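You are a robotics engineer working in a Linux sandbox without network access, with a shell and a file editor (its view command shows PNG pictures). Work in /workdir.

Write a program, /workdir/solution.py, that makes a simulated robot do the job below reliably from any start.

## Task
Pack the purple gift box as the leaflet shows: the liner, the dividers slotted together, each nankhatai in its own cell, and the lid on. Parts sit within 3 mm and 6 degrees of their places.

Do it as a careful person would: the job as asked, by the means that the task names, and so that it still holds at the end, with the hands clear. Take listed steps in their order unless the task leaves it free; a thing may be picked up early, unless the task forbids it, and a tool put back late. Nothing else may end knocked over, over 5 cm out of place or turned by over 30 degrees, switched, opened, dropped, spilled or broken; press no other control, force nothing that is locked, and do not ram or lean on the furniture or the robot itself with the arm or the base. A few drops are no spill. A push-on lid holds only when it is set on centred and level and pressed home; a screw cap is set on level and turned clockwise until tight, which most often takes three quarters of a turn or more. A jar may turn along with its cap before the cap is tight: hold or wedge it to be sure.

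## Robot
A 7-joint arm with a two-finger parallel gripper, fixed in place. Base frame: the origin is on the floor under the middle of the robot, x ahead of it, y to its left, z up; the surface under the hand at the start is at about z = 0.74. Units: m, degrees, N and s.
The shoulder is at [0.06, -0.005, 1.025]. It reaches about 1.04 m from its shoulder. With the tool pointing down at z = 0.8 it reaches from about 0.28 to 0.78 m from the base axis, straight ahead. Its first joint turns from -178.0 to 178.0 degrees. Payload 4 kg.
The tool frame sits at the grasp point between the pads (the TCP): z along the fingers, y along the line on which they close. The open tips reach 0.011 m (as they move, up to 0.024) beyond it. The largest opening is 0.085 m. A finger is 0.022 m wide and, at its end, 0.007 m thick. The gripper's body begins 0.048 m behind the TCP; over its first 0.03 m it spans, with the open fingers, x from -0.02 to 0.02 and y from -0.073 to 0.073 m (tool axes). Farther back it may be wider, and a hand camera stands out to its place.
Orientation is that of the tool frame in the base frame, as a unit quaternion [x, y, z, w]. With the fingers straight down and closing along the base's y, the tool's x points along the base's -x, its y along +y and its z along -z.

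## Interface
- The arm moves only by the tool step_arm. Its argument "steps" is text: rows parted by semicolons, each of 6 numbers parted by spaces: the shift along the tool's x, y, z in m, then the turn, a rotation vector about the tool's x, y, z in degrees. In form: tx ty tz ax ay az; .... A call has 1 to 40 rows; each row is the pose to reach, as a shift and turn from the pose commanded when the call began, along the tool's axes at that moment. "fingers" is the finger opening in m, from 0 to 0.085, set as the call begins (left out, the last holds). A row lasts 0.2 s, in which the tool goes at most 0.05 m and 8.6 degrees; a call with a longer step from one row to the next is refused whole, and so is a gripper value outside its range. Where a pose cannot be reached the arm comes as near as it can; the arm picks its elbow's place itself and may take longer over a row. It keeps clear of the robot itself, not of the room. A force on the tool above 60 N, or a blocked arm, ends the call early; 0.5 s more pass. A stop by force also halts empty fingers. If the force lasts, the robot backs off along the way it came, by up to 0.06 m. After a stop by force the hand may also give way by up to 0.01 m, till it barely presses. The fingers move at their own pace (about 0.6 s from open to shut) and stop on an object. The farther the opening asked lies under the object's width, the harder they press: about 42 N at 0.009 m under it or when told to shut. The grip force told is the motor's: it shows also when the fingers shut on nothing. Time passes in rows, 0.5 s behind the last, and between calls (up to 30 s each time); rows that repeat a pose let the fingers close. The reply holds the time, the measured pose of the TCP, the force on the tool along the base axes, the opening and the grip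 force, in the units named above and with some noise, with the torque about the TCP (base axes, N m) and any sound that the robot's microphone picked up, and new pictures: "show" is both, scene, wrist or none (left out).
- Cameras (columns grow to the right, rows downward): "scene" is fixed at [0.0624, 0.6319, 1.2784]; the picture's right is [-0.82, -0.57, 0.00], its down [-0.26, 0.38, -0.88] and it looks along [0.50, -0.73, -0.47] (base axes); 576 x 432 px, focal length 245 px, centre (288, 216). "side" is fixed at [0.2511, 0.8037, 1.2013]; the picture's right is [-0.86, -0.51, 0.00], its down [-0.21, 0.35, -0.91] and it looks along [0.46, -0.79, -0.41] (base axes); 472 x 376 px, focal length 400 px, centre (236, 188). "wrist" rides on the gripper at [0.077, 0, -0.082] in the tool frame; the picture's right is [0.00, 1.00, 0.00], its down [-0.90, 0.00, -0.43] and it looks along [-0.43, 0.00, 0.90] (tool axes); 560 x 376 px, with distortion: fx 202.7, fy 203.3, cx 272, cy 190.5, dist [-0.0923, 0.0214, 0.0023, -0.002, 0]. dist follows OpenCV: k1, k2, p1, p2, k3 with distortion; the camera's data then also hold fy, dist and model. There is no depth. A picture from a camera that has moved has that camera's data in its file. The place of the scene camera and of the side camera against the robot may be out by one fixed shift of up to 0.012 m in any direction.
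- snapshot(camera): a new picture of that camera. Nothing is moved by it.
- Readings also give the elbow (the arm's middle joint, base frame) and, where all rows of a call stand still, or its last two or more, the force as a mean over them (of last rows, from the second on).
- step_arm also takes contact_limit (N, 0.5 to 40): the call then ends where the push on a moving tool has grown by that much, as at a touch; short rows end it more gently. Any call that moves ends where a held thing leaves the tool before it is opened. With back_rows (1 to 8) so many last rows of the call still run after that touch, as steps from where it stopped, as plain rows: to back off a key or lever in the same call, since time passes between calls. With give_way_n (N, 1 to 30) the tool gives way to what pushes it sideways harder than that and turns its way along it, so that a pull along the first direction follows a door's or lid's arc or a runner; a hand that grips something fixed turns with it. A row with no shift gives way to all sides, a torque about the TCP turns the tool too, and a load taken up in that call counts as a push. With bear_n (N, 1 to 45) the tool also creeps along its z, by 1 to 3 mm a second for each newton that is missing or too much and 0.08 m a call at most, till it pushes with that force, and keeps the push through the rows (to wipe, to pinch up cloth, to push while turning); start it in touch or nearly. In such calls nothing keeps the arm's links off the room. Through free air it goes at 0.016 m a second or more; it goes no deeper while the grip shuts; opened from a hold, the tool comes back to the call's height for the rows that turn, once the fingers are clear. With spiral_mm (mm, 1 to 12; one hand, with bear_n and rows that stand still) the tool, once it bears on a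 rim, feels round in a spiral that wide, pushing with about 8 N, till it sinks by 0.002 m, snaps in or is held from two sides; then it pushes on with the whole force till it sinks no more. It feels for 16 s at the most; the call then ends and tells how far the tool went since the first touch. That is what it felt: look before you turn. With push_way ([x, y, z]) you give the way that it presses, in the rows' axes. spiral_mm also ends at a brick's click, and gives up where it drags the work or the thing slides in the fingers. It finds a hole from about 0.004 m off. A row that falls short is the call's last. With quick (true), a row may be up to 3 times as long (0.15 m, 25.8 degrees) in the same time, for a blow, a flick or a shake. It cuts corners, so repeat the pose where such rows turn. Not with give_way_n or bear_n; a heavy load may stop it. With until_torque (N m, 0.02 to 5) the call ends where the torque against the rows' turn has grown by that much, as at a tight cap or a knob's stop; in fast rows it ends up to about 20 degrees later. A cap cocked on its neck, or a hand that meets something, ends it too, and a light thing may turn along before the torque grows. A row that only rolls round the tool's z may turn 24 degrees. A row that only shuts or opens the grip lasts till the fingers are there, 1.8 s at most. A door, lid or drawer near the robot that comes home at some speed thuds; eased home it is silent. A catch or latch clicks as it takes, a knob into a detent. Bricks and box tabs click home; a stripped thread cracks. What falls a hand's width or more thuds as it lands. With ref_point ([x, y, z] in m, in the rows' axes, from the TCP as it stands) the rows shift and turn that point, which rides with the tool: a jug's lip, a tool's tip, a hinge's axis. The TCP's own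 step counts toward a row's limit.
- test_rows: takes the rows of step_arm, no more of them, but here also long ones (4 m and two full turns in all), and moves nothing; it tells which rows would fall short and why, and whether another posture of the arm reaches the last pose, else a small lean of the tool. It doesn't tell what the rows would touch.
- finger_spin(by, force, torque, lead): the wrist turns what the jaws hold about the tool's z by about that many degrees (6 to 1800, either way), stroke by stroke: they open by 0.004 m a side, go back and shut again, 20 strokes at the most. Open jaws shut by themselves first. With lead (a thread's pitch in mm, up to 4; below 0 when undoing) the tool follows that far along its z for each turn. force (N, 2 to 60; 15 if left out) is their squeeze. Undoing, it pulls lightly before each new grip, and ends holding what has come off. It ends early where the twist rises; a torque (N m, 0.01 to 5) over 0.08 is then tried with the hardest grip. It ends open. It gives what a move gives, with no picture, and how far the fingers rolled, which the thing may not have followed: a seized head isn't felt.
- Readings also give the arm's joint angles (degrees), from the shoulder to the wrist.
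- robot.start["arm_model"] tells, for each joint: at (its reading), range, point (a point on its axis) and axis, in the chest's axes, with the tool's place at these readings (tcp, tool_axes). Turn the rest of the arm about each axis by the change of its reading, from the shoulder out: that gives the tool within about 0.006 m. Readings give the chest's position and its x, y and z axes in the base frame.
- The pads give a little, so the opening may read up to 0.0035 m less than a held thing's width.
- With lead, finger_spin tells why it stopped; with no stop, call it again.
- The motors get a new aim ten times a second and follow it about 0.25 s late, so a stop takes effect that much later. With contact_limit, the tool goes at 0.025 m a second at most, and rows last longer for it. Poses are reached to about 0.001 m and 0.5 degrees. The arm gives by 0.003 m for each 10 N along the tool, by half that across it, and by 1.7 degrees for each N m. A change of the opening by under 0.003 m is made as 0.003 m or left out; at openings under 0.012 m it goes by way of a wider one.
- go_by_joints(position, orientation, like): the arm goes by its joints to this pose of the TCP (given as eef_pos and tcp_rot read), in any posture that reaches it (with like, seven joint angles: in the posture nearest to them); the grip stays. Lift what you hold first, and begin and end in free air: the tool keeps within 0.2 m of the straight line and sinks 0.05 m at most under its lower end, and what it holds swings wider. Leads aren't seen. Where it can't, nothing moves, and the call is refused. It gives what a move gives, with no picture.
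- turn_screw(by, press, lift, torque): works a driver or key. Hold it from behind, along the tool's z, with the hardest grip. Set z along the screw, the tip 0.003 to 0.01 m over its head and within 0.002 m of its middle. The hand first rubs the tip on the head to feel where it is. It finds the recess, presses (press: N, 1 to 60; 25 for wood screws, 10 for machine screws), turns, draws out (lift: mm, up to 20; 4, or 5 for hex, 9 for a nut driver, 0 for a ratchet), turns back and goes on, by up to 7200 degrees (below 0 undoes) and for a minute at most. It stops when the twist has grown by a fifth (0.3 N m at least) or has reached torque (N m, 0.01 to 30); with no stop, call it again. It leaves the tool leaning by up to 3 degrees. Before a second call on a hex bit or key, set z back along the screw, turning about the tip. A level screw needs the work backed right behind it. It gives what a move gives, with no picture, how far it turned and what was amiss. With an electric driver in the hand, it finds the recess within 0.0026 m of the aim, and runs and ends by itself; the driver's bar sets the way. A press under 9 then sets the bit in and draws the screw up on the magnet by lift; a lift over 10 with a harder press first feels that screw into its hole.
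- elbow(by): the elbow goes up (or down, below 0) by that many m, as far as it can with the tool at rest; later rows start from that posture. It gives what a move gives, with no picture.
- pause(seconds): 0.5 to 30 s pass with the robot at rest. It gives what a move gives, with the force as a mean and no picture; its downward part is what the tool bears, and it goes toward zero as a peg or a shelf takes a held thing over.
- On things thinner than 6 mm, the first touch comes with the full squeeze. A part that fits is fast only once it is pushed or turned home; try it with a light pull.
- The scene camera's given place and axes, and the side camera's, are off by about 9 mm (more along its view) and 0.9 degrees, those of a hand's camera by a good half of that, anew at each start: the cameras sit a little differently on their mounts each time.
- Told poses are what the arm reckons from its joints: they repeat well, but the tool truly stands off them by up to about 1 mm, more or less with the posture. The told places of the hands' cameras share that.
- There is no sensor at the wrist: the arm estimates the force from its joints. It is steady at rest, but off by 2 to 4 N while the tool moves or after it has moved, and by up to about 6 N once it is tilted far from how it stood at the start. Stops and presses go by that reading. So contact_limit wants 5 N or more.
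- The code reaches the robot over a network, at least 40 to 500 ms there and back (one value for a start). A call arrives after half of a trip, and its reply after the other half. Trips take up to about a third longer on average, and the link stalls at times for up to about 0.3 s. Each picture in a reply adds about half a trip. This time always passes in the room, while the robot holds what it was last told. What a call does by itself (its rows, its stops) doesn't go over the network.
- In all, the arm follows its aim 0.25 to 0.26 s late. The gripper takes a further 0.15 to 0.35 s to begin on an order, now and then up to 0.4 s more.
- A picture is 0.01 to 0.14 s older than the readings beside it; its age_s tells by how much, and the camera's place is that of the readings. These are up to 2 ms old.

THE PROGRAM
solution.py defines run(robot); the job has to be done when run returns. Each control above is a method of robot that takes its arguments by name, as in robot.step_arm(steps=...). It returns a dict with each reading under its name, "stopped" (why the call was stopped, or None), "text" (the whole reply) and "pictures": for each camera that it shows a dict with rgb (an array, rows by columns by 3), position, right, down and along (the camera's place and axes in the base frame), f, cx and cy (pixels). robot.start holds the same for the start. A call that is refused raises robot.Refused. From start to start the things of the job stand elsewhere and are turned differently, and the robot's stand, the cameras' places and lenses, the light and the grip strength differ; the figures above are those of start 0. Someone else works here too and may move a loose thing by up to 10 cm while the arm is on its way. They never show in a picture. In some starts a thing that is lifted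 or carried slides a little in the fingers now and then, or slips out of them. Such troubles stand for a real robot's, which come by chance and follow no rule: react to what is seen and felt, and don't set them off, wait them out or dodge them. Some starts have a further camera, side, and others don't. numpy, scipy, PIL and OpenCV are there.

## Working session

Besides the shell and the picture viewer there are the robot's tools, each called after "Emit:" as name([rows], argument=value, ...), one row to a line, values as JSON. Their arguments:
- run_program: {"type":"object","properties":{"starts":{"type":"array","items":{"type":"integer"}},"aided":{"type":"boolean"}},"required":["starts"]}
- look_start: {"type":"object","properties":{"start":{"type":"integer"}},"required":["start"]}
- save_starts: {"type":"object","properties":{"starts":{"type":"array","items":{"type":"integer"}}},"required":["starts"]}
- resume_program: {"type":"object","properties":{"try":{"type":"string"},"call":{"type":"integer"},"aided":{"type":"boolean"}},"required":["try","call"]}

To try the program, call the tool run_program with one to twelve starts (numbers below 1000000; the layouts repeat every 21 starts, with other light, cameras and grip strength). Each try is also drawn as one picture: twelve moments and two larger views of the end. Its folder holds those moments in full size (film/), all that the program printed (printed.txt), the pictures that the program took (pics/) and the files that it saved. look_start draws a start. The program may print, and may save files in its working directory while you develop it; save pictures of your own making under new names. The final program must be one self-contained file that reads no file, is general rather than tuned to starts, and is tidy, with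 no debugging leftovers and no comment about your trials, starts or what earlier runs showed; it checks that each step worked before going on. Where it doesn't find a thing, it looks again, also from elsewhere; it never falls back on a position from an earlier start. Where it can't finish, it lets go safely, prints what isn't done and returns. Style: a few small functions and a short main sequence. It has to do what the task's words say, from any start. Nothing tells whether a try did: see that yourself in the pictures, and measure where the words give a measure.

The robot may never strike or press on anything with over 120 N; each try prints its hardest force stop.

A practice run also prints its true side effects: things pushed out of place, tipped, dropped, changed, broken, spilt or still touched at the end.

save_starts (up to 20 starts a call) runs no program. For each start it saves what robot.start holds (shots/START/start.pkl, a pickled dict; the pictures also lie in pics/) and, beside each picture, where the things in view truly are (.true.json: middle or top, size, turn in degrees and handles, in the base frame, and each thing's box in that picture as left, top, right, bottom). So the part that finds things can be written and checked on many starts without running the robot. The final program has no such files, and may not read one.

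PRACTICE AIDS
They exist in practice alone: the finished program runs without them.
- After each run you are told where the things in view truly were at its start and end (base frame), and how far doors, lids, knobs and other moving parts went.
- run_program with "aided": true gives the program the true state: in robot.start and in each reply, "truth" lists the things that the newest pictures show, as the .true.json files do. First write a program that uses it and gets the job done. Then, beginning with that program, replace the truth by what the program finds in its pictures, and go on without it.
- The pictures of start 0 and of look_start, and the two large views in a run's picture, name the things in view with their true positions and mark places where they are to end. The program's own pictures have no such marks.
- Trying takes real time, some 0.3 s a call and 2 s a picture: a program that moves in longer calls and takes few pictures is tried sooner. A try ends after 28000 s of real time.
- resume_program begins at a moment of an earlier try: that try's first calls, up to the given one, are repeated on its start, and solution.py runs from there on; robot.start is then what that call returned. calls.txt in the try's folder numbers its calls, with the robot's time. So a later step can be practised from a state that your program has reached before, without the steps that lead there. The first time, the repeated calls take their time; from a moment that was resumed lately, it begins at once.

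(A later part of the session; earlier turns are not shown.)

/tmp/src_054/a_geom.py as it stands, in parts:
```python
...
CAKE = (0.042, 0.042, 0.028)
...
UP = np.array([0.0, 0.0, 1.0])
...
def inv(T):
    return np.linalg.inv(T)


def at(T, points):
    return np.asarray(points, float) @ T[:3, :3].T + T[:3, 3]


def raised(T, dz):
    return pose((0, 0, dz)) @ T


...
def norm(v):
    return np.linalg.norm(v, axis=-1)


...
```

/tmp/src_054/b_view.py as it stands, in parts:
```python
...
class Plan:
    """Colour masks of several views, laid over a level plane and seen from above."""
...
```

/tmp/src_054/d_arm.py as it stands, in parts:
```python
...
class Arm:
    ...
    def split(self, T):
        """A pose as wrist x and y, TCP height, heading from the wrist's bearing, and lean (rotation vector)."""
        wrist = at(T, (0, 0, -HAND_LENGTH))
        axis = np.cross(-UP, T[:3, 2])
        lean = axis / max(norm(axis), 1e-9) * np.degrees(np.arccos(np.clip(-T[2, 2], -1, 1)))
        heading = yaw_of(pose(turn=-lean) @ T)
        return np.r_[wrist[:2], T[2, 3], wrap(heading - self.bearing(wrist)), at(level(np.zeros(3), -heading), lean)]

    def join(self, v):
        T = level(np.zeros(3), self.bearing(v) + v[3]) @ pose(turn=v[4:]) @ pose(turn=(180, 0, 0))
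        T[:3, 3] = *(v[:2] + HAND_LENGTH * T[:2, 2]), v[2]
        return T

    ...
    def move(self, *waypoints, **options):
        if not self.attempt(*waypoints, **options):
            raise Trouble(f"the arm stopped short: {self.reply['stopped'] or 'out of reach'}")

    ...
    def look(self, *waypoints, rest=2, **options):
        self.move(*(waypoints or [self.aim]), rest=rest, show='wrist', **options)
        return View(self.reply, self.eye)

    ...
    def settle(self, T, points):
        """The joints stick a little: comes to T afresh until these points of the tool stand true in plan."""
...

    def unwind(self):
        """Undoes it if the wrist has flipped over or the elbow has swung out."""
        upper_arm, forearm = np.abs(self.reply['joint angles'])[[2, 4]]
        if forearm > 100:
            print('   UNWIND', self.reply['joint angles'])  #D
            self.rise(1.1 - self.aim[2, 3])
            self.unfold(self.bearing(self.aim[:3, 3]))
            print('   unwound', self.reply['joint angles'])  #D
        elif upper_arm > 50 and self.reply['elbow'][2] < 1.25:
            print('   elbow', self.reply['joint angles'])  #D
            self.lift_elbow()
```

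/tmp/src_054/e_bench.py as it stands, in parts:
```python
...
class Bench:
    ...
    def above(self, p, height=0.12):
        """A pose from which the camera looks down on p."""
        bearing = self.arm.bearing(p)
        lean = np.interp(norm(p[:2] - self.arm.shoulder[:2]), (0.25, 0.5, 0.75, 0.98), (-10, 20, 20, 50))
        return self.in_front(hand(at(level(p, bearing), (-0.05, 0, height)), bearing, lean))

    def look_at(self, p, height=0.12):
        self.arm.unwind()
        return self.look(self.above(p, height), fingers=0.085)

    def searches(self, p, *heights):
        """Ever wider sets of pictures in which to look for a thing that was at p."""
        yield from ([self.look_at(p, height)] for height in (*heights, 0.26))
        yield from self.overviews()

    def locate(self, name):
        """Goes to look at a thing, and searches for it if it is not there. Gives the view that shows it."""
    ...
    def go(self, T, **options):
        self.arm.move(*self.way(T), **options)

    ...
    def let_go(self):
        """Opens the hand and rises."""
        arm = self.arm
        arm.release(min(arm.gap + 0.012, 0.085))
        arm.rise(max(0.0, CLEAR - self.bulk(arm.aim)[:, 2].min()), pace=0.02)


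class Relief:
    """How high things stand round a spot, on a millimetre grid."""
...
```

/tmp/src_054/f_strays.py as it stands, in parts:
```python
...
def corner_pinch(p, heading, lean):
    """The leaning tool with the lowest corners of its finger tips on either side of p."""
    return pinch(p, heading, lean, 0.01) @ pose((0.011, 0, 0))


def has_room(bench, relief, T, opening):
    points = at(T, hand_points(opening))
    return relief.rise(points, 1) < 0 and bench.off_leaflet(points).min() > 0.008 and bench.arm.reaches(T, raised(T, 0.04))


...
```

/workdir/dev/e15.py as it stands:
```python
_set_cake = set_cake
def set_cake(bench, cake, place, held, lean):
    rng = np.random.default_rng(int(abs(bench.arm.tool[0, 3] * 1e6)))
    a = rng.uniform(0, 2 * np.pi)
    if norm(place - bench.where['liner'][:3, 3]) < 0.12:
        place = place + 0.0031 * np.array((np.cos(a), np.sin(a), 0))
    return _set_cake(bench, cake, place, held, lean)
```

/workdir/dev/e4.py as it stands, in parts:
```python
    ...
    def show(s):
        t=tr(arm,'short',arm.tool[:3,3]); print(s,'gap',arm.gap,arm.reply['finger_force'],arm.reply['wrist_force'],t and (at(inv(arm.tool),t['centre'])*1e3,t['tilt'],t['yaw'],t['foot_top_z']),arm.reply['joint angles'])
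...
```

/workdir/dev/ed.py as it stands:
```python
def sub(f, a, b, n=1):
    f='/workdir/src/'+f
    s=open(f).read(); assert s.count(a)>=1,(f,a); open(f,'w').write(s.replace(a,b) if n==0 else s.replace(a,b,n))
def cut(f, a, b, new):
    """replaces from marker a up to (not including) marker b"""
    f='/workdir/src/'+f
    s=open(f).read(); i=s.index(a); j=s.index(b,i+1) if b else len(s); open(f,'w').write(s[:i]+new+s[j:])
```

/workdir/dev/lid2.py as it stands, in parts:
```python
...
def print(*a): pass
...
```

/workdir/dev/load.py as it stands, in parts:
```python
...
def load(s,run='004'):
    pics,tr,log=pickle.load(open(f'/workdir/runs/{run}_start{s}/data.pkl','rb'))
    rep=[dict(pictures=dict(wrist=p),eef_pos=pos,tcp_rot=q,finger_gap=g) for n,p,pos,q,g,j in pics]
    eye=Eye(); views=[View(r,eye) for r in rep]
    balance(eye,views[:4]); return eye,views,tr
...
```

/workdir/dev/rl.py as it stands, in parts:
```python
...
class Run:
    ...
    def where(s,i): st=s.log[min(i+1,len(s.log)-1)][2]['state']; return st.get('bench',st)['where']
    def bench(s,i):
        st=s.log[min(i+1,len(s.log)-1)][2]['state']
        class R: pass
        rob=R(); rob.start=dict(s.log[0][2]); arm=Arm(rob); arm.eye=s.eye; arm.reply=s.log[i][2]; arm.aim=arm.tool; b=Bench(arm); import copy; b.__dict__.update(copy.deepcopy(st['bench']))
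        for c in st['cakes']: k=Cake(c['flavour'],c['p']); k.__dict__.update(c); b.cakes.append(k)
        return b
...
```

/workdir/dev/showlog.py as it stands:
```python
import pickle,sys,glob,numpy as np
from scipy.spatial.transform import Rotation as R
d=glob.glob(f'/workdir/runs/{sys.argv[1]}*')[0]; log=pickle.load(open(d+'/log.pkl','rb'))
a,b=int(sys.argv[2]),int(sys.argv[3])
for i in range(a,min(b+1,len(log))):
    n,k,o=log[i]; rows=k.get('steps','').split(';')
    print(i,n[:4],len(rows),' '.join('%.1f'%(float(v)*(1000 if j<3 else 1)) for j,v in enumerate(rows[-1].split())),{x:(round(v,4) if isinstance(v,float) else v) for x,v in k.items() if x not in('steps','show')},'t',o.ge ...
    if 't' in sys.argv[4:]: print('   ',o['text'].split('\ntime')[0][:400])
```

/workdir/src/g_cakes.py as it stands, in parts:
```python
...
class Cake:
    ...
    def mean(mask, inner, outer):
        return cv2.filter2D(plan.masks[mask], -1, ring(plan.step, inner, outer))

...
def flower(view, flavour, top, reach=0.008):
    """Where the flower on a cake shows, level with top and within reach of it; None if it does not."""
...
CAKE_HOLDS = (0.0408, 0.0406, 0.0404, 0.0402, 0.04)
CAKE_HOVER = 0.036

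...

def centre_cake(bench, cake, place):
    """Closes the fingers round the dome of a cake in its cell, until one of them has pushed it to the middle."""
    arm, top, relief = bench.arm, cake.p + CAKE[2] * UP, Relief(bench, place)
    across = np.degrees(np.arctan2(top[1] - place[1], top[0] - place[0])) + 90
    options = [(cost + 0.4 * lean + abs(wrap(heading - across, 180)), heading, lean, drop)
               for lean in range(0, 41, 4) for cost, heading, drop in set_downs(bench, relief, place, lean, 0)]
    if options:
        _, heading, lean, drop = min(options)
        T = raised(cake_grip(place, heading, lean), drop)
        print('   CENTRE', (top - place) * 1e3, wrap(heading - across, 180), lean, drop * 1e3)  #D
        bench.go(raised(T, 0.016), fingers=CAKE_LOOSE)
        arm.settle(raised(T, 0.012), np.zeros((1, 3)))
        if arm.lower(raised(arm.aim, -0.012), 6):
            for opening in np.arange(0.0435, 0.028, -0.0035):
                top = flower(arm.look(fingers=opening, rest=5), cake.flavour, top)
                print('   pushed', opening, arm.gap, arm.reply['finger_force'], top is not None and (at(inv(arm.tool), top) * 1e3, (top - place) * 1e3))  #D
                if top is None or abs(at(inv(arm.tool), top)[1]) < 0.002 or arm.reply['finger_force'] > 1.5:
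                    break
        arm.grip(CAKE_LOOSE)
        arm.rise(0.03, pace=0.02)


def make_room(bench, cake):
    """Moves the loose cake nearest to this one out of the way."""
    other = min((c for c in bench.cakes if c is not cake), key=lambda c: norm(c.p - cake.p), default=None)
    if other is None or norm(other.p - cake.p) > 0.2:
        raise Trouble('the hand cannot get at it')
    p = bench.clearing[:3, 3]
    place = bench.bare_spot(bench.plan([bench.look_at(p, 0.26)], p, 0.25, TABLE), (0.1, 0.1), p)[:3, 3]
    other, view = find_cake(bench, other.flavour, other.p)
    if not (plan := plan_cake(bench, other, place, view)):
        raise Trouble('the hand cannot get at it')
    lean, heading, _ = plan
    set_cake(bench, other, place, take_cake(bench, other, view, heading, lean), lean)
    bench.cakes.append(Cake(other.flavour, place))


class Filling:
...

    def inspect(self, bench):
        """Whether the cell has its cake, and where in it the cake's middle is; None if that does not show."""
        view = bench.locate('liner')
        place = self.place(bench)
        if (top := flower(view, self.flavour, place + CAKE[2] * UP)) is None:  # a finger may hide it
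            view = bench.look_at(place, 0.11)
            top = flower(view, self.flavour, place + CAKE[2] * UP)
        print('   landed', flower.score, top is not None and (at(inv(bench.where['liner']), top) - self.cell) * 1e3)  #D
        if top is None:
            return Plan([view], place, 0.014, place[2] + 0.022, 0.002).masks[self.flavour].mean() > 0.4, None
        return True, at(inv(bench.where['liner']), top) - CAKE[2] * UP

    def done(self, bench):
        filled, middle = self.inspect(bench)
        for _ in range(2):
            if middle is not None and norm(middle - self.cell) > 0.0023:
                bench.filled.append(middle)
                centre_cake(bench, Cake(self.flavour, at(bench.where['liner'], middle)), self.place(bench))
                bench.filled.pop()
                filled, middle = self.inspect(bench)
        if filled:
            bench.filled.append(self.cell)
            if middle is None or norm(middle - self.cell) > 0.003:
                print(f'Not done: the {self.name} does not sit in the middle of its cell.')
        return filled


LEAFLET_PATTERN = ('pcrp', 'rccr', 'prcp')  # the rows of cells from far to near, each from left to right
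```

```bash
cd /workdir; grep -B2 -A2 "STOP None" runs/053_start20[1237]/notes.txt | cut -c1-170 | head -50; python3 - <<'E'
import pickle,glob,numpy as np
rows=[]
for d in sorted(glob.glob('/workdir/runs/0[45]*')):
    try: log=pickle.load(open(d+'/log.pkl','rb'))
    except: continue
    J=np.array([o['joint angles'] for n,k,o in log if 'joint angles' in o])
    if len(J)<200: continue
    rows.append((abs(J[:,6]).max(),abs(J[:,4]).max(),abs(J[:,2]).max(),abs(J[:,5]).max(),d[14:],int(abs(J[:,6]).argmax())))
rows.sort(reverse=True)
for r in rows[:12]: print(r)
print(sorted([r[1] for r in rows])[-10:], len(rows))
E
```

```text
runs/053_start201/notes.txt-[165]    gap 0.0316 26.5
runs/053_start201/notes.txt-[165]    held 1.00 [-0.173  0.267  0.   ] [0.    0.    0.031]
runs/053_start201/notes.txt:[167]    STOP None |  [-2.1, -0.6, -0.7] [-53.272   5.877  33.719]
runs/053_start201/notes.txt-[167] TROUBLE lid: the arm stopped short: out of reach
runs/053_start201/notes.txt-[173]    track lid 1.00 [-0.318  0.364  0.062] 0.15 9.9
--
runs/053_start201/notes.txt-[191]    gap 0.0316 25.9
runs/053_start201/notes.txt-[191]    held 1.00 [ 0.258 -0.012 -0.   ] [-0.    -0.     0.008]
runs/053_start201/notes.txt:[193]    STOP None |  [-0.3, -1.9, -0.6] [-53.246   7.338  33.689]
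runs/053_start201/notes.txt-[193] TROUBLE lid: the arm stopped short: out of reach
runs/053_start201/notes.txt-[196]    STOP stopped in row 7: the force on the tool changed by as much as was asked; the commanded pose now lies on the row's line, as far a
--
runs/053_start201/notes.txt-[217]    gap 0.0316 25.9
runs/053_start201/notes.txt-[217]    held 1.00 [-0.541  0.494 -0.   ] [-0.    -0.     0.007]
runs/053_start201/notes.txt:[219]    STOP None |  [-1.1, -1.1, -0.5] [-52.573   6.835  33.706]
runs/053_start201/notes.txt-[219] TROUBLE lid: the arm stopped short: out of reach
runs/053_start201/notes.txt-[225]    track lid 1.00 [-0.26  -1.156 -0.075] 0.17 9.9
--
runs/053_start202/notes.txt-[158]    gap 0.032 21.5
runs/053_start202/notes.txt-[158]    held 1.00 [-0.147  0.282 -0.   ] [ 0.    -0.     0.011]
runs/053_start202/notes.txt:[160]    STOP None |  [-0.2, -1.2, -1.3] [-57.238   9.852  33.607]
runs/053_start202/notes.txt-[160] TROUBLE lid: the arm stopped short: out of reach
runs/053_start202/notes.txt-[166]    track lid 1.00 [ 0.384 -0.74   0.037] 0.12 5.8
--
runs/053_start202/notes.txt-[182]    gap 0.032 22.3
runs/053_start202/notes.txt-[182]    held 1.00 [-0.241  0.318 -0.   ] [-0.    -0.     0.001]
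runs/053_start202/notes.txt:[184]    STOP None |  [-0.4, -1.9, -2.0] [-58.99    9.75   33.426]
runs/053_start202/notes.txt-[184] TROUBLE lid: the arm stopped short: out of reach
runs/053_start202/notes.txt-[190]    track lid 1.00 [0.959 0.009 0.002] -0.34 0.2
--
runs/053_start202/notes.txt-[207]    gap 0.032 20.9
runs/053_start202/notes.txt-[207]    held 1.00 [-0.188  0.027  0.   ] [ 0.    -0.     0.026]
runs/053_start202/notes.txt:[209]    STOP None |  [-1.8, -0.2, -2.5] [-58.916   9.114  33.136]
runs/053_start202/notes.txt-[209] TROUBLE lid: the arm stopped short: out of reach
runs/053_start202/notes.txt-[215]    track lid 1.00 [ 0.904  0.783 -0.026] -0.39 1.9
--
runs/053_start203/notes.txt-[39]    gap 0.0028 20.9
runs/053_start203/notes.txt-[39]    held 1.00 [ 0.108  0.471 -0.   ] [-0.     0.     0.044]
runs/053_start203/notes.txt:[41]    STOP None |  [-1.9, 2.7, -1.5] [-9.961  5.029 15.076]
runs/053_start203/notes.txt-[41] TROUBLE liner: the arm stopped short: out of reach
runs/053_start203/notes.txt-[47]    track liner 1.00 [ 0.228 -0.743 -0.004] 0.19 0.3
--
runs/053_start203/notes.txt-[65]    gap 0.0028 21.7
runs/053_start203/notes.txt-[65]    held 1.00 [ 0.148  0.494 -0.   ] [-0.     0.    -0.065]
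runs/053_start203/notes.txt:[67]    STOP None |  [-1.1, 0.6, -1.0] [-9.316  4.424 16.461]
runs/053_start203/notes.txt-[67] TROUBLE liner: the arm stopped short: out of reach
runs/053_start203/notes.txt-[73]    track liner 1.00 [1.43  0.697 0.036] 0.02 1.9
--
runs/053_start203/notes.txt-[92]    gap 0.0028 21.1
runs/053_start203/notes.txt-[92]    held 1.00 [ 0.215  0.229 -0.   ] [ 0.    -0.     0.226]
(np.float64(175.5), np.float64(119.6), np.float64(96.5), np.float64(96.1), '055_start0', 251)
(np.float64(158.4), np.float64(43.2), np.float64(51.9), np.float64(80.5), '054_start323', 0)
(np.float64(156.5), np.float64(56.2), np.float64(73.4), np.float64(100.0), '041_start171', 0)
(np.float64(156.2), np.float64(49.7), np.float64(59.8), np.float64(84.2), '054_start339', 0)
(np.float64(154.6), np.float64(79.7), np.float64(77.3), np.float64(109.4), '055_start351', 0)
(np.float64(154.6), np.float64(45.2), np.float64(53.6), np.float64(99.7), '054_start351', 0)
(np.float64(154.2), np.float64(58.7), np.float64(61.7), np.float64(83.8), '052_start422', 0)
(np.float64(154.2), np.float64(45.0), np.float64(62.6), np.float64(87.6), '042_start178', 0)
(np.float64(152.6), np.float64(134.2), np.float64(70.2), np.float64(81.8), '042_start168', 185)
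(np.float64(151.1), np.float64(137.9), np.float64(80.1), np.float64(84.9), '042_start174', 168)
(np.float64(151.1), np.float64(46.3), np.float64(63.6), np.float64(84.9), '042_start183', 0)
(np.float64(150.8), np.float64(46.4), np.float64(69.5), np.float64(82.6), '043_start199', 0)
[np.float64(70.2), np.float64(71.3), np.float64(74.3), np.float64(79.2), np.float64(79.7), np.float64(119.6), np.float64(125.1), np.float64(134.2), np.float64(134.7), np.float64(137.9)] 68
```

```bash
cd /workdir; cat dev/e13.py; python3 dev/showlog.py 053_start201 165 168 j | cut -c1-300; python3 - <<'E'
import pickle
log=pickle.load(open('/workdir/runs/053_start201/log.pkl','rb'))
print([l for l in log[167][2]['text'].split('\n') if 'reach' in l])
log=pickle.load(open('/workdir/runs/053_start203/log.pkl','rb'))
print([l for l in log[41][2]['text'].split('\n') if 'reach' in l])
E
python3 dev/showlog.py 042_start168 181 188 j | cut -c1-300
```

```text
_insert = insert
_dropped = {}
def insert(bench, part, held, seat):
    arm = bench.arm
    if _dropped.get(id(part), 0) < 7:
        _dropped[id(part)] = _dropped.get(id(part), 0) + 1
        rng = np.random.default_rng(int(abs(arm.tool[0, 3] * 1e6)))
        hover = raised(bench.where[part.base] @ seat, part.entry + 0.018) @ inv(held)
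        if _dropped[id(part)] % 2 == 1 and _dropped[id(part)] > 1:   # back from where it started
            bench.go(raised(part.home, 0.03) @ inv(held))
        elif _dropped[id(part)] == 1: part.home = raised(arm.tool @ held, -0.03)
        hover = arm.in_reach(pose(at(level(np.zeros(3), yaw_of(hover)), part.aside(held))) @ hover, REACH + 0.01)
        poses = [arm.aim]
        for T in bench.way(hover): poses += arm.between(poses[-1], T, 0.045)
        poses = poses[1:] + [poses[-1]] * 3; k = rng.integers(0, len(poses) - 1)
        gap = arm.gap; arm.load = arm.load[:0]
        if k: arm.step(poses[:k])
        arm.step(poses[k:k + 3], fingers=gap + 0.008)
        arm.left_at = arm.aim
        print('DROP', k, len(poses))
        raise Trouble('dropped on purpose')
    return _insert(bench, part, held, seat)
def leaflet_steps(): return [Liner(), Lid()]
TRIES = 14
Bench.whim = lambda self: self.dice.uniform(0, 8) * (self.failures > 8)
165 step 6 0.0 -0.0 0.0 -0.0 0.0 -0.0 {'fingers': 0.0} t 372.8 [0.7232, 0.0229, 0.8176] F [-1.4, -1.2, 1.7] gap 0.0316 26.5  [-13.5, 52.7, -21.5, 74.0, 11.6, 40.4, -9.4]
166 step 4 7.6 -5.2 -28.6 0.0 0.0 -0.0 {} t 374.5 [0.7223, 0.0229, 0.8478] F [-0.8, -0.7, 0.4] gap 0.0316 25.9  [-13.6, 50.3, -22.0, 72.8, 10.9, 43.9, -9.2]
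167 step 8 187.2 124.2 55.1 -10.3 0.5 0.0 {} t 377.3 [0.8588, -0.1013, 0.8548] F [-2.1, -0.6, -0.7] gap 0.0316 25.9  [-7.7, 79.2, -14.1, 2.3, 13.6, 83.3, 1.6]
168 step 3 0.0 0.0 0.0 0.0 0.0 -0.0 {} t 378.6 [0.8589, -0.1013, 0.8551] F [-2.1, -0.7, -0.8] gap 0.0316 26.2  [-7.7, 79.2, -14.1, 2.3, 13.6, 83.3, 1.6]
['out of reach, approached as far as the arm can: row 6 (row 6: joint 4 at its end (1 is at the shoulder); short by 0.022 m and 0.0 degrees)']
['out of reach, approached as far as the arm can: row 7 (row 7: joint 4 at its end (1 is at the shoulder); short by 0.019 m and 0.0 degrees)']
181 step 2 -10.4 -0.0 6.0 -0.0 -0.0 -0.0 {'contact_limit': 6} t 389.1 [0.7661, 0.0734, 0.7834] F [-0.4, 2.3, -0.7] gap 0.0406 1.7  [-12.0, 64.6, 3.3, 83.3, 83.4, -53.1, -38.0]
182 step 5 0.0 0.0 -0.0 -0.0 -0.0 -0.0 {'fingers': 0.047} t 391.0 [0.7661, 0.0734, 0.7832] F [-0.4, 2.3, -0.5] gap 0.0467 0.1  [-12.0, 64.6, 3.3, 83.3, 83.4, -53.1, -38.0]
183 step 3 26.0 0.0 -15.0 -0.0 -0.0 0.0 {} t 392.2 [0.7661, 0.0733, 0.8136] F [-1.1, 3.0, 0.0] gap 0.0467 0.0  [-11.7, 61.2, 3.7, 84.2, 85.4, -53.1, -41.3]
184 step 11 -5.2 -18.9 -125.9 -31.9 -37.5 38.0 {'fingers': 0.085} t 395.3 [0.6789, 0.0, 0.8725] F [-1.9, 0.2, 1.0] gap 0.0851 0.1  [32.4, 49.9, 59.0, 90.2, 119.0, -51.3, -134.8]
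185 step 7 78.1 0.1 -214.2 0.0 0.0 -0.0 {} t 397.7 [0.6796, -0.0002, 1.1004] F [0.8, 1.1, 1.9] gap 0.0851 0.0  [32.2, 38.9, 70.2, 64.2, 134.2, -80.5, -152.6]
186 go_b 1  {'position': [0.48928175190434287, -0.0012385571729379282, 1.1], 'like': [np.float64(-0.5278538733909427), 10, 0, 100, 0, 40, 0], 'orientation': [0.9612514975148129, 0.004427934478144926, 0.27563443146611677, -0.0012696897800503386]} t 407.9 [0.4893, -0.0012, 1.1002] F [-0.3, -0.4, 0.4] 
187 step 13 -133.1 296.8 214.1 -15.2 -11.6 31.1 {'fingers': 0.085} t 411.2 [0.4927, -0.2985, 0.8477] F [-0.9, 0.5, 2.1] gap 0.0851 0.0  [-32.6, 31.7, 3.4, 109.2, -6.8, 19.3, 7.4]
188 step 6 34.5 1.6 48.1 -0.0 -20.0 0.2 {'fingers': 0.056} t 414.0 [0.5318, -0.3263, 0.8143] F [0.4, 0.1, 0.4] gap 0.0563 0.1  [-31.7, 48.4, 6.0, 76.5, -5.8, 55.2, 4.8]
```

```bash
cd /workdir; python3 - <<'E'
exec(open('/workdir/dev/ed.py').read())
cut('g_cakes.py','def centre_cake(','def make_room(','''def centre_cake(bench, flavour, top, place):
    """Closes the fingers round the dome of a cake in its cell, until one of them has pushed it to the middle."""
    arm, relief = bench.arm, Relief(bench, place)
    across = np.degrees(np.arctan2(top[1] - place[1], top[0] - place[0])) + 90
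    for lean, aslant, turn in product(range(0, 41, 8), (0, 20, -20), (0, 180)):
        T = corner_pinch(place + 0.023 * UP, across + aslant + turn, lean)
        if has_room(bench, relief, T, CAKE_DOME[0]):
            print('   CENTRE', (top - place) * 1e3, aslant, lean, arm.split(T)[3])  #D
            bench.go(raised(T, 0.016), fingers=CAKE_DOME[0])
            arm.settle(raised(T, 0.012), at(inv(T), [top]))
            arm.move(raised(arm.aim, -0.012), pace=0.004)
            for opening in CAKE_DOME[1:]:
                top = flower(arm.look(fingers=opening, rest=5), flavour, top)
                print('   pushed', opening, arm.gap, arm.reply['finger_force'], top is not None and (at(inv(arm.tool), top) * 1e3, (top - place) * 1e3))  #D
                if top is None or abs(at(inv(arm.tool), top)[1]) < 0.002 or arm.reply['finger_force'] > 2:
                    break
            return


''')
sub('g_cakes.py','CAKE_HOVER = 0.036','CAKE_DOME = (0.038, 0.0345, 0.031, 0.0275, 0.024, 0.0205)\nCAKE_HOVER = 0.036')
cut('g_cakes.py','''    def inspect(self, bench):''','''LEAFLET_PATTERN''','''    def inspect(self, bench):
        """Whether the cell has its cake, and where the flower on that is; None if it does not show."""
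        view = bench.locate('liner')
        place = self.place(bench)
        if (top := flower(view, self.flavour, place + CAKE[2] * UP)) is None:  # a finger may hide it
            view = bench.look_at(place, 0.11)
            top = flower(view, self.flavour, place + CAKE[2] * UP)
        print('   landed', flower.score, top is not None and (at(inv(bench.where['liner']), top) - self.cell) * 1e3)  #D
        return top is not None or Plan([view], place, 0.014, place[2] + 0.022, 0.002).masks[self.flavour].mean() > 0.4, top

    def done(self, bench):
        filled, top = self.inspect(bench)
        for _ in range(2):
            if top is not None and norm((top - self.place(bench))[:2]) > 0.0023:
                with suppress(Trouble):
                    centre_cake(bench, self.flavour, top, self.place(bench))
                bench.let_go()
                filled, top = self.inspect(bench)
        if filled:
            bench.filled.append(self.cell)
            if top is None or norm((top - self.place(bench))[:2]) > 0.003:
                print(f'Not done: the {self.name} does not sit in the middle of its cell.')
        return filled


''')
sub('d_arm.py','''    def unwind(self):
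        """Undoes it if the wrist has flipped over or the elbow has swung out."""
        upper_arm, forearm = np.abs(self.reply['joint angles'])[[2, 4]]
        if forearm > 100:''','''    def unwind(self, stuck=False):
        """Undoes it if the wrist is about to flip over or the elbow has swung out."""
        upper_arm, forearm = np.abs(self.reply['joint angles'])[[2, 4]]
        if stuck or forearm > 75:''')
sub('e_bench.py','''        self.arm.unwind()
        return self.look(self.above(p, height), fingers=0.085)
''','''        self.arm.unwind()
        try:
            return self.look(self.above(p, height), fingers=0.085)
        except Trouble:
            self.arm.unwind(stuck=True)
            return self.look(self.above(p, height), fingers=0.085)
''')
E
dev/build.sh dev/e15.py
```

```text
(no output)
```

Emit:
run_program(starts=[0,326,351,164])

```text
start 0: the program ran to its end; ended at 1351 s after 648 calls; force stops 0; side effects: none; picture: runs/056_start0/film.png
truly, at the start (base frame, m): gift box middle [0.728, -0.001, 0.748], turned -85.0 degrees; gold liner middle [0.55, -0.29, 0.752], turned -87.0 degrees; long divider middle [0.608, -0.007, 0.755], turned -90.0 degrees; long divider middle [0.582, -0.007, 0.755], turned -90.0 degrees; short divider middle [0.556, -0.007, 0.755], turned -90.0 degrees; short divider middle [0.53, -0.006, 0.755], turned -90.0 degrees; short divider middle [0.504, -0.006, 0.755], turned -90.0 degrees; pistachio nankhatai middle [0.98, 0.367, 0.754], turned 56.0 degrees; pistachio nankhatai middle [0.677, 0.327, 0.758], turned 120.0 degrees; pistachio nankhatai middle [0.761, 0.335, 0.758], turned -176.0 degrees; pistachio nankhatai middle [0.639, 0.432, 0.754], turned -171.0 degrees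; rose nankhatai middle [0.584, 0.26, 0.758], turned -90.0 degrees; rose nankhatai middle [0.652, 0.26, 0.758], turned -90.0 degrees; rose nankhatai middle [0.728, 0.173, 0.758], turned -35.0 degrees; rose nankhatai middle [0.889, 0.313, 0.754], turned -59.0 degrees; cocoa nankhatai middle [0.58, 0.334, 0.758], turned 20.0 degrees
truly, at the end (base frame, m): gift box middle [0.729, -0.001, 0.748], turned -86.0 degrees; gold liner middle [0.729, -0.001, 0.756], turned -86.0 degrees; long divider middle [0.755, 0.001, 0.753], turned 94.0 degrees; long divider middle [0.703, -0.002, 0.753], turned -86.0 degrees; short divider middle [0.729, 0.0, 0.753], turned -176.0 degrees; short divider middle [0.733, -0.052, 0.753], turned -176.0 degrees; short divider middle [0.725, 0.051, 0.753], turned -176.0 degrees; pistachio nankhatai middle [0.776, 0.08, 0.758], turned 81.0 degrees; pistachio nankhatai middle [0.683, -0.081, 0.758], turned 82.0 degrees; pistachio nankhatai middle [0.787, -0.073, 0.758], turned 117.0 degrees; pistachio nankhatai middle [0.671, 0.074, 0.758], turned 154.0 degrees; rose nankhatai middle [0.736, -0.079, 0.758], turned -129.0 degrees; rose nankhatai middle [0.724, 0.077, 0.758], turned -110.0 degrees; rose nankhatai middle [0.784, -0.024, 0.758], turned -47.0 degrees; rose nankhatai middle [0.676, 0.022, 0.758], turned -29.0 degrees; cocoa nankhatai middle [0.726, 0.026, 0.758], turned -52.0 degrees

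start 326: the program ran to its end; ended at 1183 s after 519 calls; force stops 0; side effects: none; picture: runs/056_start326/film.png
truly, at the start (base frame, m): gift box middle [0.744, -0.145, 0.748], turned -90.0 degrees; gold liner middle [0.573, -0.434, 0.752], turned -92.0 degrees; long divider middle [0.605, -0.158, 0.755], turned -82.0 degrees; long divider middle [0.579, -0.161, 0.755], turned -82.0 degrees; short divider middle [0.553, -0.165, 0.755], turned -82.0 degrees; short divider middle [0.527, -0.169, 0.755], turned -82.0 degrees; short divider middle [0.502, -0.172, 0.755], turned -82.0 degrees; pistachio nankhatai middle [0.643, 0.295, 0.754], turned -71.0 degrees; pistachio nankhatai middle [0.575, 0.042, 0.758], turned -175.0 degrees; pistachio nankhatai middle [0.981, 0.194, 0.754], turned 159.0 degrees; pistachio nankhatai middle [0.745, 0.182, 0.758], turned 93.0 degrees; rose nankhatai middle [0.492, 0.033, 0.754], turned -100.0 degrees; rose nankhatai middle [0.652, 0.11, 0.758], turned -90.0 degrees; rose nankhatai middle [0.72, 0.11, 0.758], turned -90.0 degrees; rose nankhatai middle [0.587, 0.134, 0.758], turned -79.0 degrees; cocoa nankhatai middle [0.49, 0.143, 0.754], turned 56.0 degrees
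truly, at the end (base frame, m): gift box middle [0.745, -0.145, 0.748], turned -90.0 degrees; gold liner middle [0.745, -0.144, 0.756], turned -90.0 degrees; long divider middle [0.772, -0.144, 0.753], turned -90.0 degrees; long divider middle [0.719, -0.144, 0.753], turned -90.0 degrees; short divider middle [0.745, -0.144, 0.753], turned 0.0 degrees; short divider middle [0.746, -0.196, 0.753], turned 0.0 degrees; short divider middle [0.745, -0.092, 0.753], turned 0.0 degrees; pistachio nankhatai middle [0.693, -0.066, 0.758], turned -101.0 degrees; pistachio nankhatai middle [0.693, -0.223, 0.758], turned 164.0 degrees; pistachio nankhatai middle [0.798, -0.064, 0.758], turned -169.0 degrees; pistachio nankhatai middle [0.799, -0.223, 0.758], turned 35.0 degrees; rose nankhatai middle [0.693, -0.118, 0.758], turned -118.0 degrees; rose nankhatai middle [0.747, -0.065, 0.758], turned -102.0 degrees; rose nankhatai middle [0.798, -0.17, 0.758], turned -132.0 degrees; rose nankhatai middle [0.746, -0.221, 0.758], turned -155.0 degrees; cocoa nankhatai middle [0.693, -0.17, 0.758], turned 19.0 degrees

start 351: the program ran to its end; ended at 1326 s after 611 calls; force stops 0; side effects: none; picture: runs/056_start351/film.png
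truly, at the start (base frame, m): gift box middle [0.7, -0.093, 0.748], turned -93.0 degrees; gold liner middle [0.507, -0.402, 0.752], turned -87.0 degrees; long divider middle [0.556, -0.113, 0.755], turned -93.0 degrees; long divider middle [0.53, -0.111, 0.755], turned -93.0 degrees; short divider middle [0.504, -0.11, 0.755], turned -93.0 degrees; short divider middle [0.478, -0.108, 0.755], turned -93.0 degrees; short divider middle [0.452, -0.107, 0.755], turned -93.0 degrees; pistachio nankhatai middle [0.519, 0.323, 0.754], turned 88.0 degrees; pistachio nankhatai middle [0.653, 0.221, 0.758], turned -75.0 degrees; pistachio nankhatai middle [0.811, 0.263, 0.754], turned 70.0 degrees; pistachio nankhatai middle [0.618, 0.337, 0.754], turned 137.0 degrees; rose nankhatai middle [0.536, 0.079, 0.758], turned 105.0 degrees; rose nankhatai middle [0.602, 0.16, 0.758], turned -90.0 degrees; rose nankhatai middle [0.45, 0.079, 0.754], turned 76.0 degrees; rose nankhatai middle [0.738, 0.16, 0.758], turned -90.0 degrees; cocoa nankhatai middle [0.446, 0.175, 0.754], turned -173.0 degrees
truly, at the end (base frame, m): gift box middle [0.7, -0.093, 0.748], turned -93.0 degrees; gold liner middle [0.7, -0.093, 0.756], turned -93.0 degrees; long divider middle [0.726, -0.095, 0.753], turned -93.0 degrees; long divider middle [0.674, -0.092, 0.753], turned -93.0 degrees; short divider middle [0.7, -0.093, 0.753], turned -4.0 degrees; short divider middle [0.696, -0.145, 0.753], turned 177.0 degrees; short divider middle [0.702, -0.041, 0.753], turned -4.0 degrees; pistachio nankhatai middle [0.643, -0.167, 0.758], turned 37.0 degrees; pistachio nankhatai middle [0.652, -0.013, 0.758], turned -102.0 degrees; pistachio nankhatai middle [0.757, -0.017, 0.758], turned 94.0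 degrees; pistachio nankhatai middle [0.748, -0.174, 0.758], turned 85.0 degrees; rose nankhatai middle [0.697, -0.172, 0.758], turned 77.0 degrees; rose nankhatai middle [0.704, -0.016, 0.758], turned -108.0 degrees; rose nankhatai middle [0.65, -0.064, 0.758], turned 59.0 degrees; rose nankhatai middle [0.751, -0.123, 0.758], turned -105.0 degrees; cocoa nankhatai middle [0.645, -0.117, 0.758], turned 160.0 degrees

start 164: the program ran to its end; ended at 990 s after 528 calls; force stops 0; side effects: none; picture: runs/056_start164/film.png
truly, at the start (base frame, m): gift box middle [0.638, 0.032, 0.748], turned -101.0 degrees; gold liner middle [0.471, -0.233, 0.752], turned -98.0 degrees; long divider middle [0.502, 0.052, 0.755], turned -87.0 degrees; long divider middle [0.476, 0.05, 0.755], turned -87.0 degrees; short divider middle [0.45, 0.049, 0.755], turned -87.0 degrees; short divider middle [0.424, 0.047, 0.755], turned -87.0 degrees; short divider middle [0.398, 0.045, 0.755], turned -87.0 degrees; pistachio nankhatai middle [0.484, 0.38, 0.758], turned -90.0 degrees; pistachio nankhatai middle [0.56, 0.535, 0.754], turned -81.0 degrees; pistachio nankhatai middle [0.484, 0.491, 0.754], turned 120.0 degrees; pistachio nankhatai middle [0.483, 0.24, 0.758], turned -174.0 degrees; rose nankhatai middle [0.484, 0.31, 0.758], turned -90.0 degrees; rose nankhatai middle [0.552, 0.31, 0.758], turned -90.0 degrees; rose nankhatai middle [0.609, 0.351, 0.758], turned -4.0 degrees; rose nankhatai middle [0.691, 0.251, 0.758], turned -179.0 degrees; cocoa nankhatai middle [0.393, 0.251, 0.754], turned -115.0 degrees
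truly, at the end (base frame, m): gift box middle [0.639, 0.032, 0.748], turned -101.0 degrees; gold liner middle [0.64, 0.032, 0.756], turned -101.0 degrees; long divider middle [0.665, 0.027, 0.753], turned -101.0 degrees; long divider middle [0.614, 0.037, 0.753], turned -101.0 degrees; short divider middle [0.639, 0.033, 0.753], turned 169.0 degrees; short divider middle [0.63, -0.019, 0.753], turned 169.0 degrees; short divider middle [0.649, 0.083, 0.753], turned 169.0 degrees; pistachio nankhatai middle [0.602, 0.117, 0.758], turned -113.0 degrees; pistachio nankhatai middle [0.705, 0.099, 0.758], turned -108.0 degrees; pistachio nankhatai middle [0.675, -0.054, 0.758], turned 60.0 degrees; pistachio nankhatai middle [0.573, -0.033, 0.758], turned 159.0 degrees; rose nankhatai middle [0.594, 0.067, 0.758], turned -131.0 degrees; rose nankhatai middle [0.623, -0.044, 0.758], turned -136.0 degrees; rose nankhatai middle [0.654, 0.109, 0.758], turned 24.0 degrees; rose nankhatai middle [0.686, -0.002, 0.758], turned 148.0 degrees; cocoa nankhatai middle [0.584, 0.018, 0.758], turned -163.0 degrees
```

```bash
cd /workdir; grep -h "CENTRE\|pushed\|landed\|Not done\|TROUBLE\|STOP\|UNWIND" runs/056_start0/notes.txt | cut -c1-130 | head -70; cat > /tmp/c.py <<'E'
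import glob,re,sys,numpy as np
for d in sorted(glob.glob('/workdir/runs/%s*'%sys.argv[1])):
    out=[];cur=None;fmax=0
    for l in open(d+'/notes.txt'):
        if '==' in l: cur=[]; out.append(cur)
        m=re.search(r'landed (\S+) \[\s*(\S+)\s+(\S+)',l)
        if m: cur.append('%.1f'%np.hypot(float(m[2]),float(m[3])))
        m=re.search(r'pushed \S+ \S+ (\S+)',l)
        if m: fmax=max(fmax,float(m[1]))
        if 'Not done' in l or 'STOP' in l or 'CRASH' in l: print(l[:150].rstrip())
    print(d[14:],['>'.join(c) for c in out if c],fmax)
E
python3 /tmp/c.py 056
```

```text
[63]    STOP stopped in row 4: the held thing left the tool; the commanded pose is now the measured one |  [0.5, 1.5, -1.9] [ 0.74
[63] TROUBLE short divider: it slipped out of the fingers
[255]    landed 0.8542349 [ 2.65 -1.45 28.  ]
[255]    CENTRE [ 1.25  2.75 28.  ] 0 0 -17.09814293106581
[260]    pushed 0.0345 0.0348 0.0 (([-11.374,  -2.819,  19.352]), ([ 1.5,  2.5, 28. ]))
[261]    pushed 0.031 0.0308 0.1 (([-11.498,  -2.488,  19.452]), ([ 1.25,  2.25, 28.  ]))
[262]    pushed 0.0275 0.0275 0.5 (([-11.402,  -1.432,  19.649]), ([ 1.  ,  1.25, 28.  ]))
[265]    landed 0.8583552 [ 1.441 -0.859 28.   ]
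[283]    landed 0.8736519 [ 2.761  0.046 28.   ]
[283]    CENTRE [-0.25  2.75 28.  ] 0 0 -2.094194302462654
[289]    pushed 0.0345 0.0348 0.0 (([-10.646,  -2.573,  19.481]), ([-0.25,  2.75, 28.  ]))
[290]    pushed 0.031 0.0308 0.0 (([-10.646,  -2.573,  19.481]), ([-0.25,  2.75, 28.  ]))
[291]    pushed 0.0275 0.0281 0.5 (([-10.471,  -1.705,  19.582]), ([ 0.,  2., 28.]))
[294]    landed 0.8677842 [ 2.281  0.332 28.   ]
[294]    CENTRE [-0.5   2.25 28.  ] 0 0 5.135248820109098
[298]    pushed 0.0345 0.0348 0.1 (([-10.301,  -2.273,  19.342]), ([ 0.25,  2.25, 28.  ]))
[299]    pushed 0.031 0.0304 0.2 (([-10.301,  -2.273,  19.342]), ([ 0.25,  2.25, 28.  ]))
[300]    pushed 0.0275 0.0275 0.2 (([-10.483,  -1.443,  19.442]), ([ 0.25,  1.5 , 28.  ]))
[303]    landed 0.86825234 [ 1.265  0.157 28.   ]
[320]    landed 0.86566615 [ 2.918 -1.22  28.   ]
[320]    CENTRE [ 1.  3. 28.] 0 8 -13.64655139218894
[325]    pushed 0.0345 0.0348 0.0 (([-9.826, -2.26 , 19.375]), ([ 1.25,  2.5 , 28.  ]))
[326]    pushed 0.031 0.0308 0.1 (([-9.809, -2.165, 19.478]), ([ 1.25,  2.5 , 28.  ]))
[327]    pushed 0.0275 0.0275 0.4 (([-9.742, -1.097, 19.593]), ([ 1. ,  1.5, 28. ]))
[330]    landed 0.86942 [ 2.207 -0.665 28.   ]
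[330]    CENTRE [ 0.5   2.25 28.  ] 0 8 -7.427363127106929
[334]    pushed 0.0345 0.034 0.1 (([-9.796, -1.856, 19.443]), ([ 1.  ,  1.75, 28.  ]))
[337]    landed 0.87367374 [ 1.939 -0.896 28.   ]
[378]    UNWIND [-14.2, 60.6, 0.0, 84.0, 87.7, -50.8, -41.6]
[381]    landed 0.86141586 [-4.137 -1.699 28.   ]
[381]    CENTRE [ 2. -4. 28.] 0 8 20.706264738393998
[385]    pushed 0.0345 0.034 0.1 (([-10.021,   4.686,  19.612]), ([ 2.75, -4.  , 28.  ]))
[386]    pushed 0.031 0.0313 0.1 (([-10.021,   4.686,  19.612]), ([ 2.75, -4.  , 28.  ]))
[387]    pushed 0.0275 0.0272 0.4 (([-10.043,   2.742,  19.92 ]), ([ 2.  , -2.25, 28.  ]))
[388]    pushed 0.024 0.0245 0.9 (([-9.908,  1.271, 20.152]), ([ 1.5, -1. , 28. ]))
[391]    landed 0.8682132 [-1.302 -0.655 28.   ]
[409]    landed 0.91057295 [ 2.115 -1.911 28.   ]
[409]    CENTRE [ 1.75  2.25 28.  ] 0 0 -39.700387617068884
[413]    pushed 0.0345 0.0348 0.1 (([-10.99 ,  -3.052,  18.792]), ([ 1.5 ,  2.25, 28.  ]))
[414]    pushed 0.031 0.0304 0.1 (([-10.863,  -2.074,  19.093]), ([ 1. ,  1.5, 28. ]))
[415]    pushed 0.0275 0.0275 0.2 (([-10.858,  -0.684,  19.293]), ([ 0.25,  0.5 , 28.  ]))
[418]    landed 0.91895616 [ 0.711 -0.554 28.   ]
[439]    landed 0.9233912 [ 1.579 -2.373 28.   ]
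[439]    CENTRE [ 2.25  1.75 28.  ] 20 0 -25.527553491843122
[445]    pushed 0.0345 0.0343 0.0 (([-9.831, -2.574, 18.935]), ([ 2.5 ,  1.25, 28.  ]))
[446]    pushed 0.031 0.0316 0.1 (([-9.842, -2.61 , 19.124]), ([ 2.5 ,  1.25, 28.  ]))
[447]    pushed 0.0275 0.0275 0.0 (([-9.794, -1.222, 19.324]), ([ 2.  ,  0.25, 28.  ]))
[450]    landed 0.9356718 [ 0.157 -1.265 28.   ]
[468]    landed 0.91237855 [ 0.7   -4.063 28.   ]
[468]    CENTRE [ 4.  1. 28.] 0 0 95.9947544876602
[472]    pushed 0.0345 0.0348 0.1 (([-11.125,   4.   ,  19.049]), ([ 4. ,  1.5, 28. ]))
[473]    pushed 0.031 0.0308 0.2 (([-11.065,   3.758,  19.25 ]), ([ 3.75,  1.5 , 28.  ]))
[474]    pushed 0.0275 0.0281 0.3 (([-11.052,   2.34 ,  19.472]), ([ 2.5 ,  0.75, 28.  ]))
[475]    pushed 0.024 0.024 0.0 (([-11.12 ,   0.521,  19.673]), ([ 0.75,  0.25, 28.  ]))
[478]    landed 0.93004614 [-0.037 -0.499 28.   ]
[497]    landed 0.9025971 [-0.278 -3.74  28.   ]
[497]    CENTRE [ 3.75  0.   28.  ] 20 8 -71.31867632347894
[501]    pushed 0.0345 0.0348 0.0 (([-8.884, -3.127, 19.907]), ([ 3.5, -0.5, 28. ]))
[502]    pushed 0.031 0.0308 0.0 (([-9.08 , -3.353, 19.981]), ([ 3.75, -0.25, 28.  ]))
[503]    pushed 0.0275 0.0281 0.0 (([-8.966, -2.243, 20.099]), ([ 2.75, -0.75, 28.  ]))
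[504]    pushed 0.024 0.024 0.0 (([-8.83 , -0.056, 20.322]), ([ 0.75, -1.75, 28.  ]))
[507]    landed 0.9201319 [-1.321 -0.904 28.   ]
[526]    landed 0.850004 [-3.546 -0.486 28.   ]
[526]    CENTRE [ 0.75 -3.5  28.  ] 0 0 14.148282296132663
[531]    pushed 0.0345 0.034 0.0 (([-10.979,   3.859,  19.543]), ([ 0.75, -3.5 , 28.  ]))
[532]    pushed 0.031 0.0313 0.0 (([-10.979,   3.859,  19.543]), ([ 0.75, -3.5 , 28.  ]))
[533]    pushed 0.0275 0.0272 0.1 (([-11.   ,   2.28 ,  19.756]), ([ 0.5, -2. , 28. ]))
[534]    pushed 0.024 0.0245 0.4 (([-11.064,   0.681,  19.96 ]), ([ 0.  , -0.75, 28.  ]))
[537]    landed 0.85913974 [-0.517 -0.212 28.   ]
[558]    landed 0.9051013 [ 3.166 -1.24  28.   ]
[63]    STOP stopped in row 4: the held thing left the tool; the commanded pose is now the measured one |  [0.5, 1.5, -1.9] [ 0.744 -0.104 -0.346]
056_start0 ['3.0>1.7', '2.8>2.3>1.3', '3.2>2.3>2.1', '4.5>1.5', '2.9>0.9', '2.9>1.3', '4.1>0.5', '3.8>1.6', '3.6>0.6', '3.4>1.3', '2.7>1.7', '3.3>1.5'] 0.9
056_start164 ['3.5>1.6', '3.0>1.5', '3.3>0.0', '4.5>0.6', '2.4>0.8', '2.8>1.8', '3.0>0.8', '2.6>0.8', '4.0>1.8', '3.0>1.7', '3.5>0.6', '3.3>1.3'] 1.2
[20]    STOP stopped in row 4: the held thing left the tool; the commanded pose is now the measured one |  [0.5, 1.8, -2.1] [ 0.381 -0.516  0.201]
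[32]    STOP stopped in row 4: the held thing left the tool; the commanded pose is now the measured one |  [0.8, 0.5, -0.7] [-71.854  -5.982  29.3  ]
[68]    STOP stopped in row 6: the force on the tool changed by as much as was asked; the commanded pose now lies on the row's line, as far along as t
056_start326 ['2.6>0.6', '3.6>0.6', '1.9', '2.9>1.8', '2.6>0.6', '3.4>1.9', '2.9>1.8', '2.9>0.2', '2.8>0.0', '3.2>1.5', '2.9>2.0', '3.1>1.1'] 0.5
[74]    STOP stopped in row 7: the held thing left the tool; the commanded pose is now the measured one |  [-0.9, -0.2, 0.4] [-102.219    0.555   28.3
[88]    STOP stopped in row 5: the held thing left the tool; the commanded pose is now the measured one |  [-0.9, -0.2, -1.2] [ 17.526 123.469 -76.
[102]    STOP stopped in row 4: the held thing left the tool; the commanded pose is now the measured one |  [-0.6, 0.3, 0.2] [  93.826  106.669 -104.3
[167]    STOP stopped in row 14: the held thing left the tool; the commanded pose is now the measured one |  [0.3, -1.7, 0.3] [ 129.926 -110.531  -62.
[589]    STOP stopped in row 6: the held thing left the tool; the commanded pose is now the measured one |  [-1.2, -0.7, -1.1] [  27.091 -213.36    29
056_start351 ['2.5>1.3', '3.6>0.8', '2.5>0.8', '2.8>1.4', '4.0>0.6', '3.0>1.6', '3.7>0.9', '3.6>0.6', '2.7>1.7', '3.1>0.3', '2.5>2.3>1.3', '3.6>1.3'] 1.0
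```

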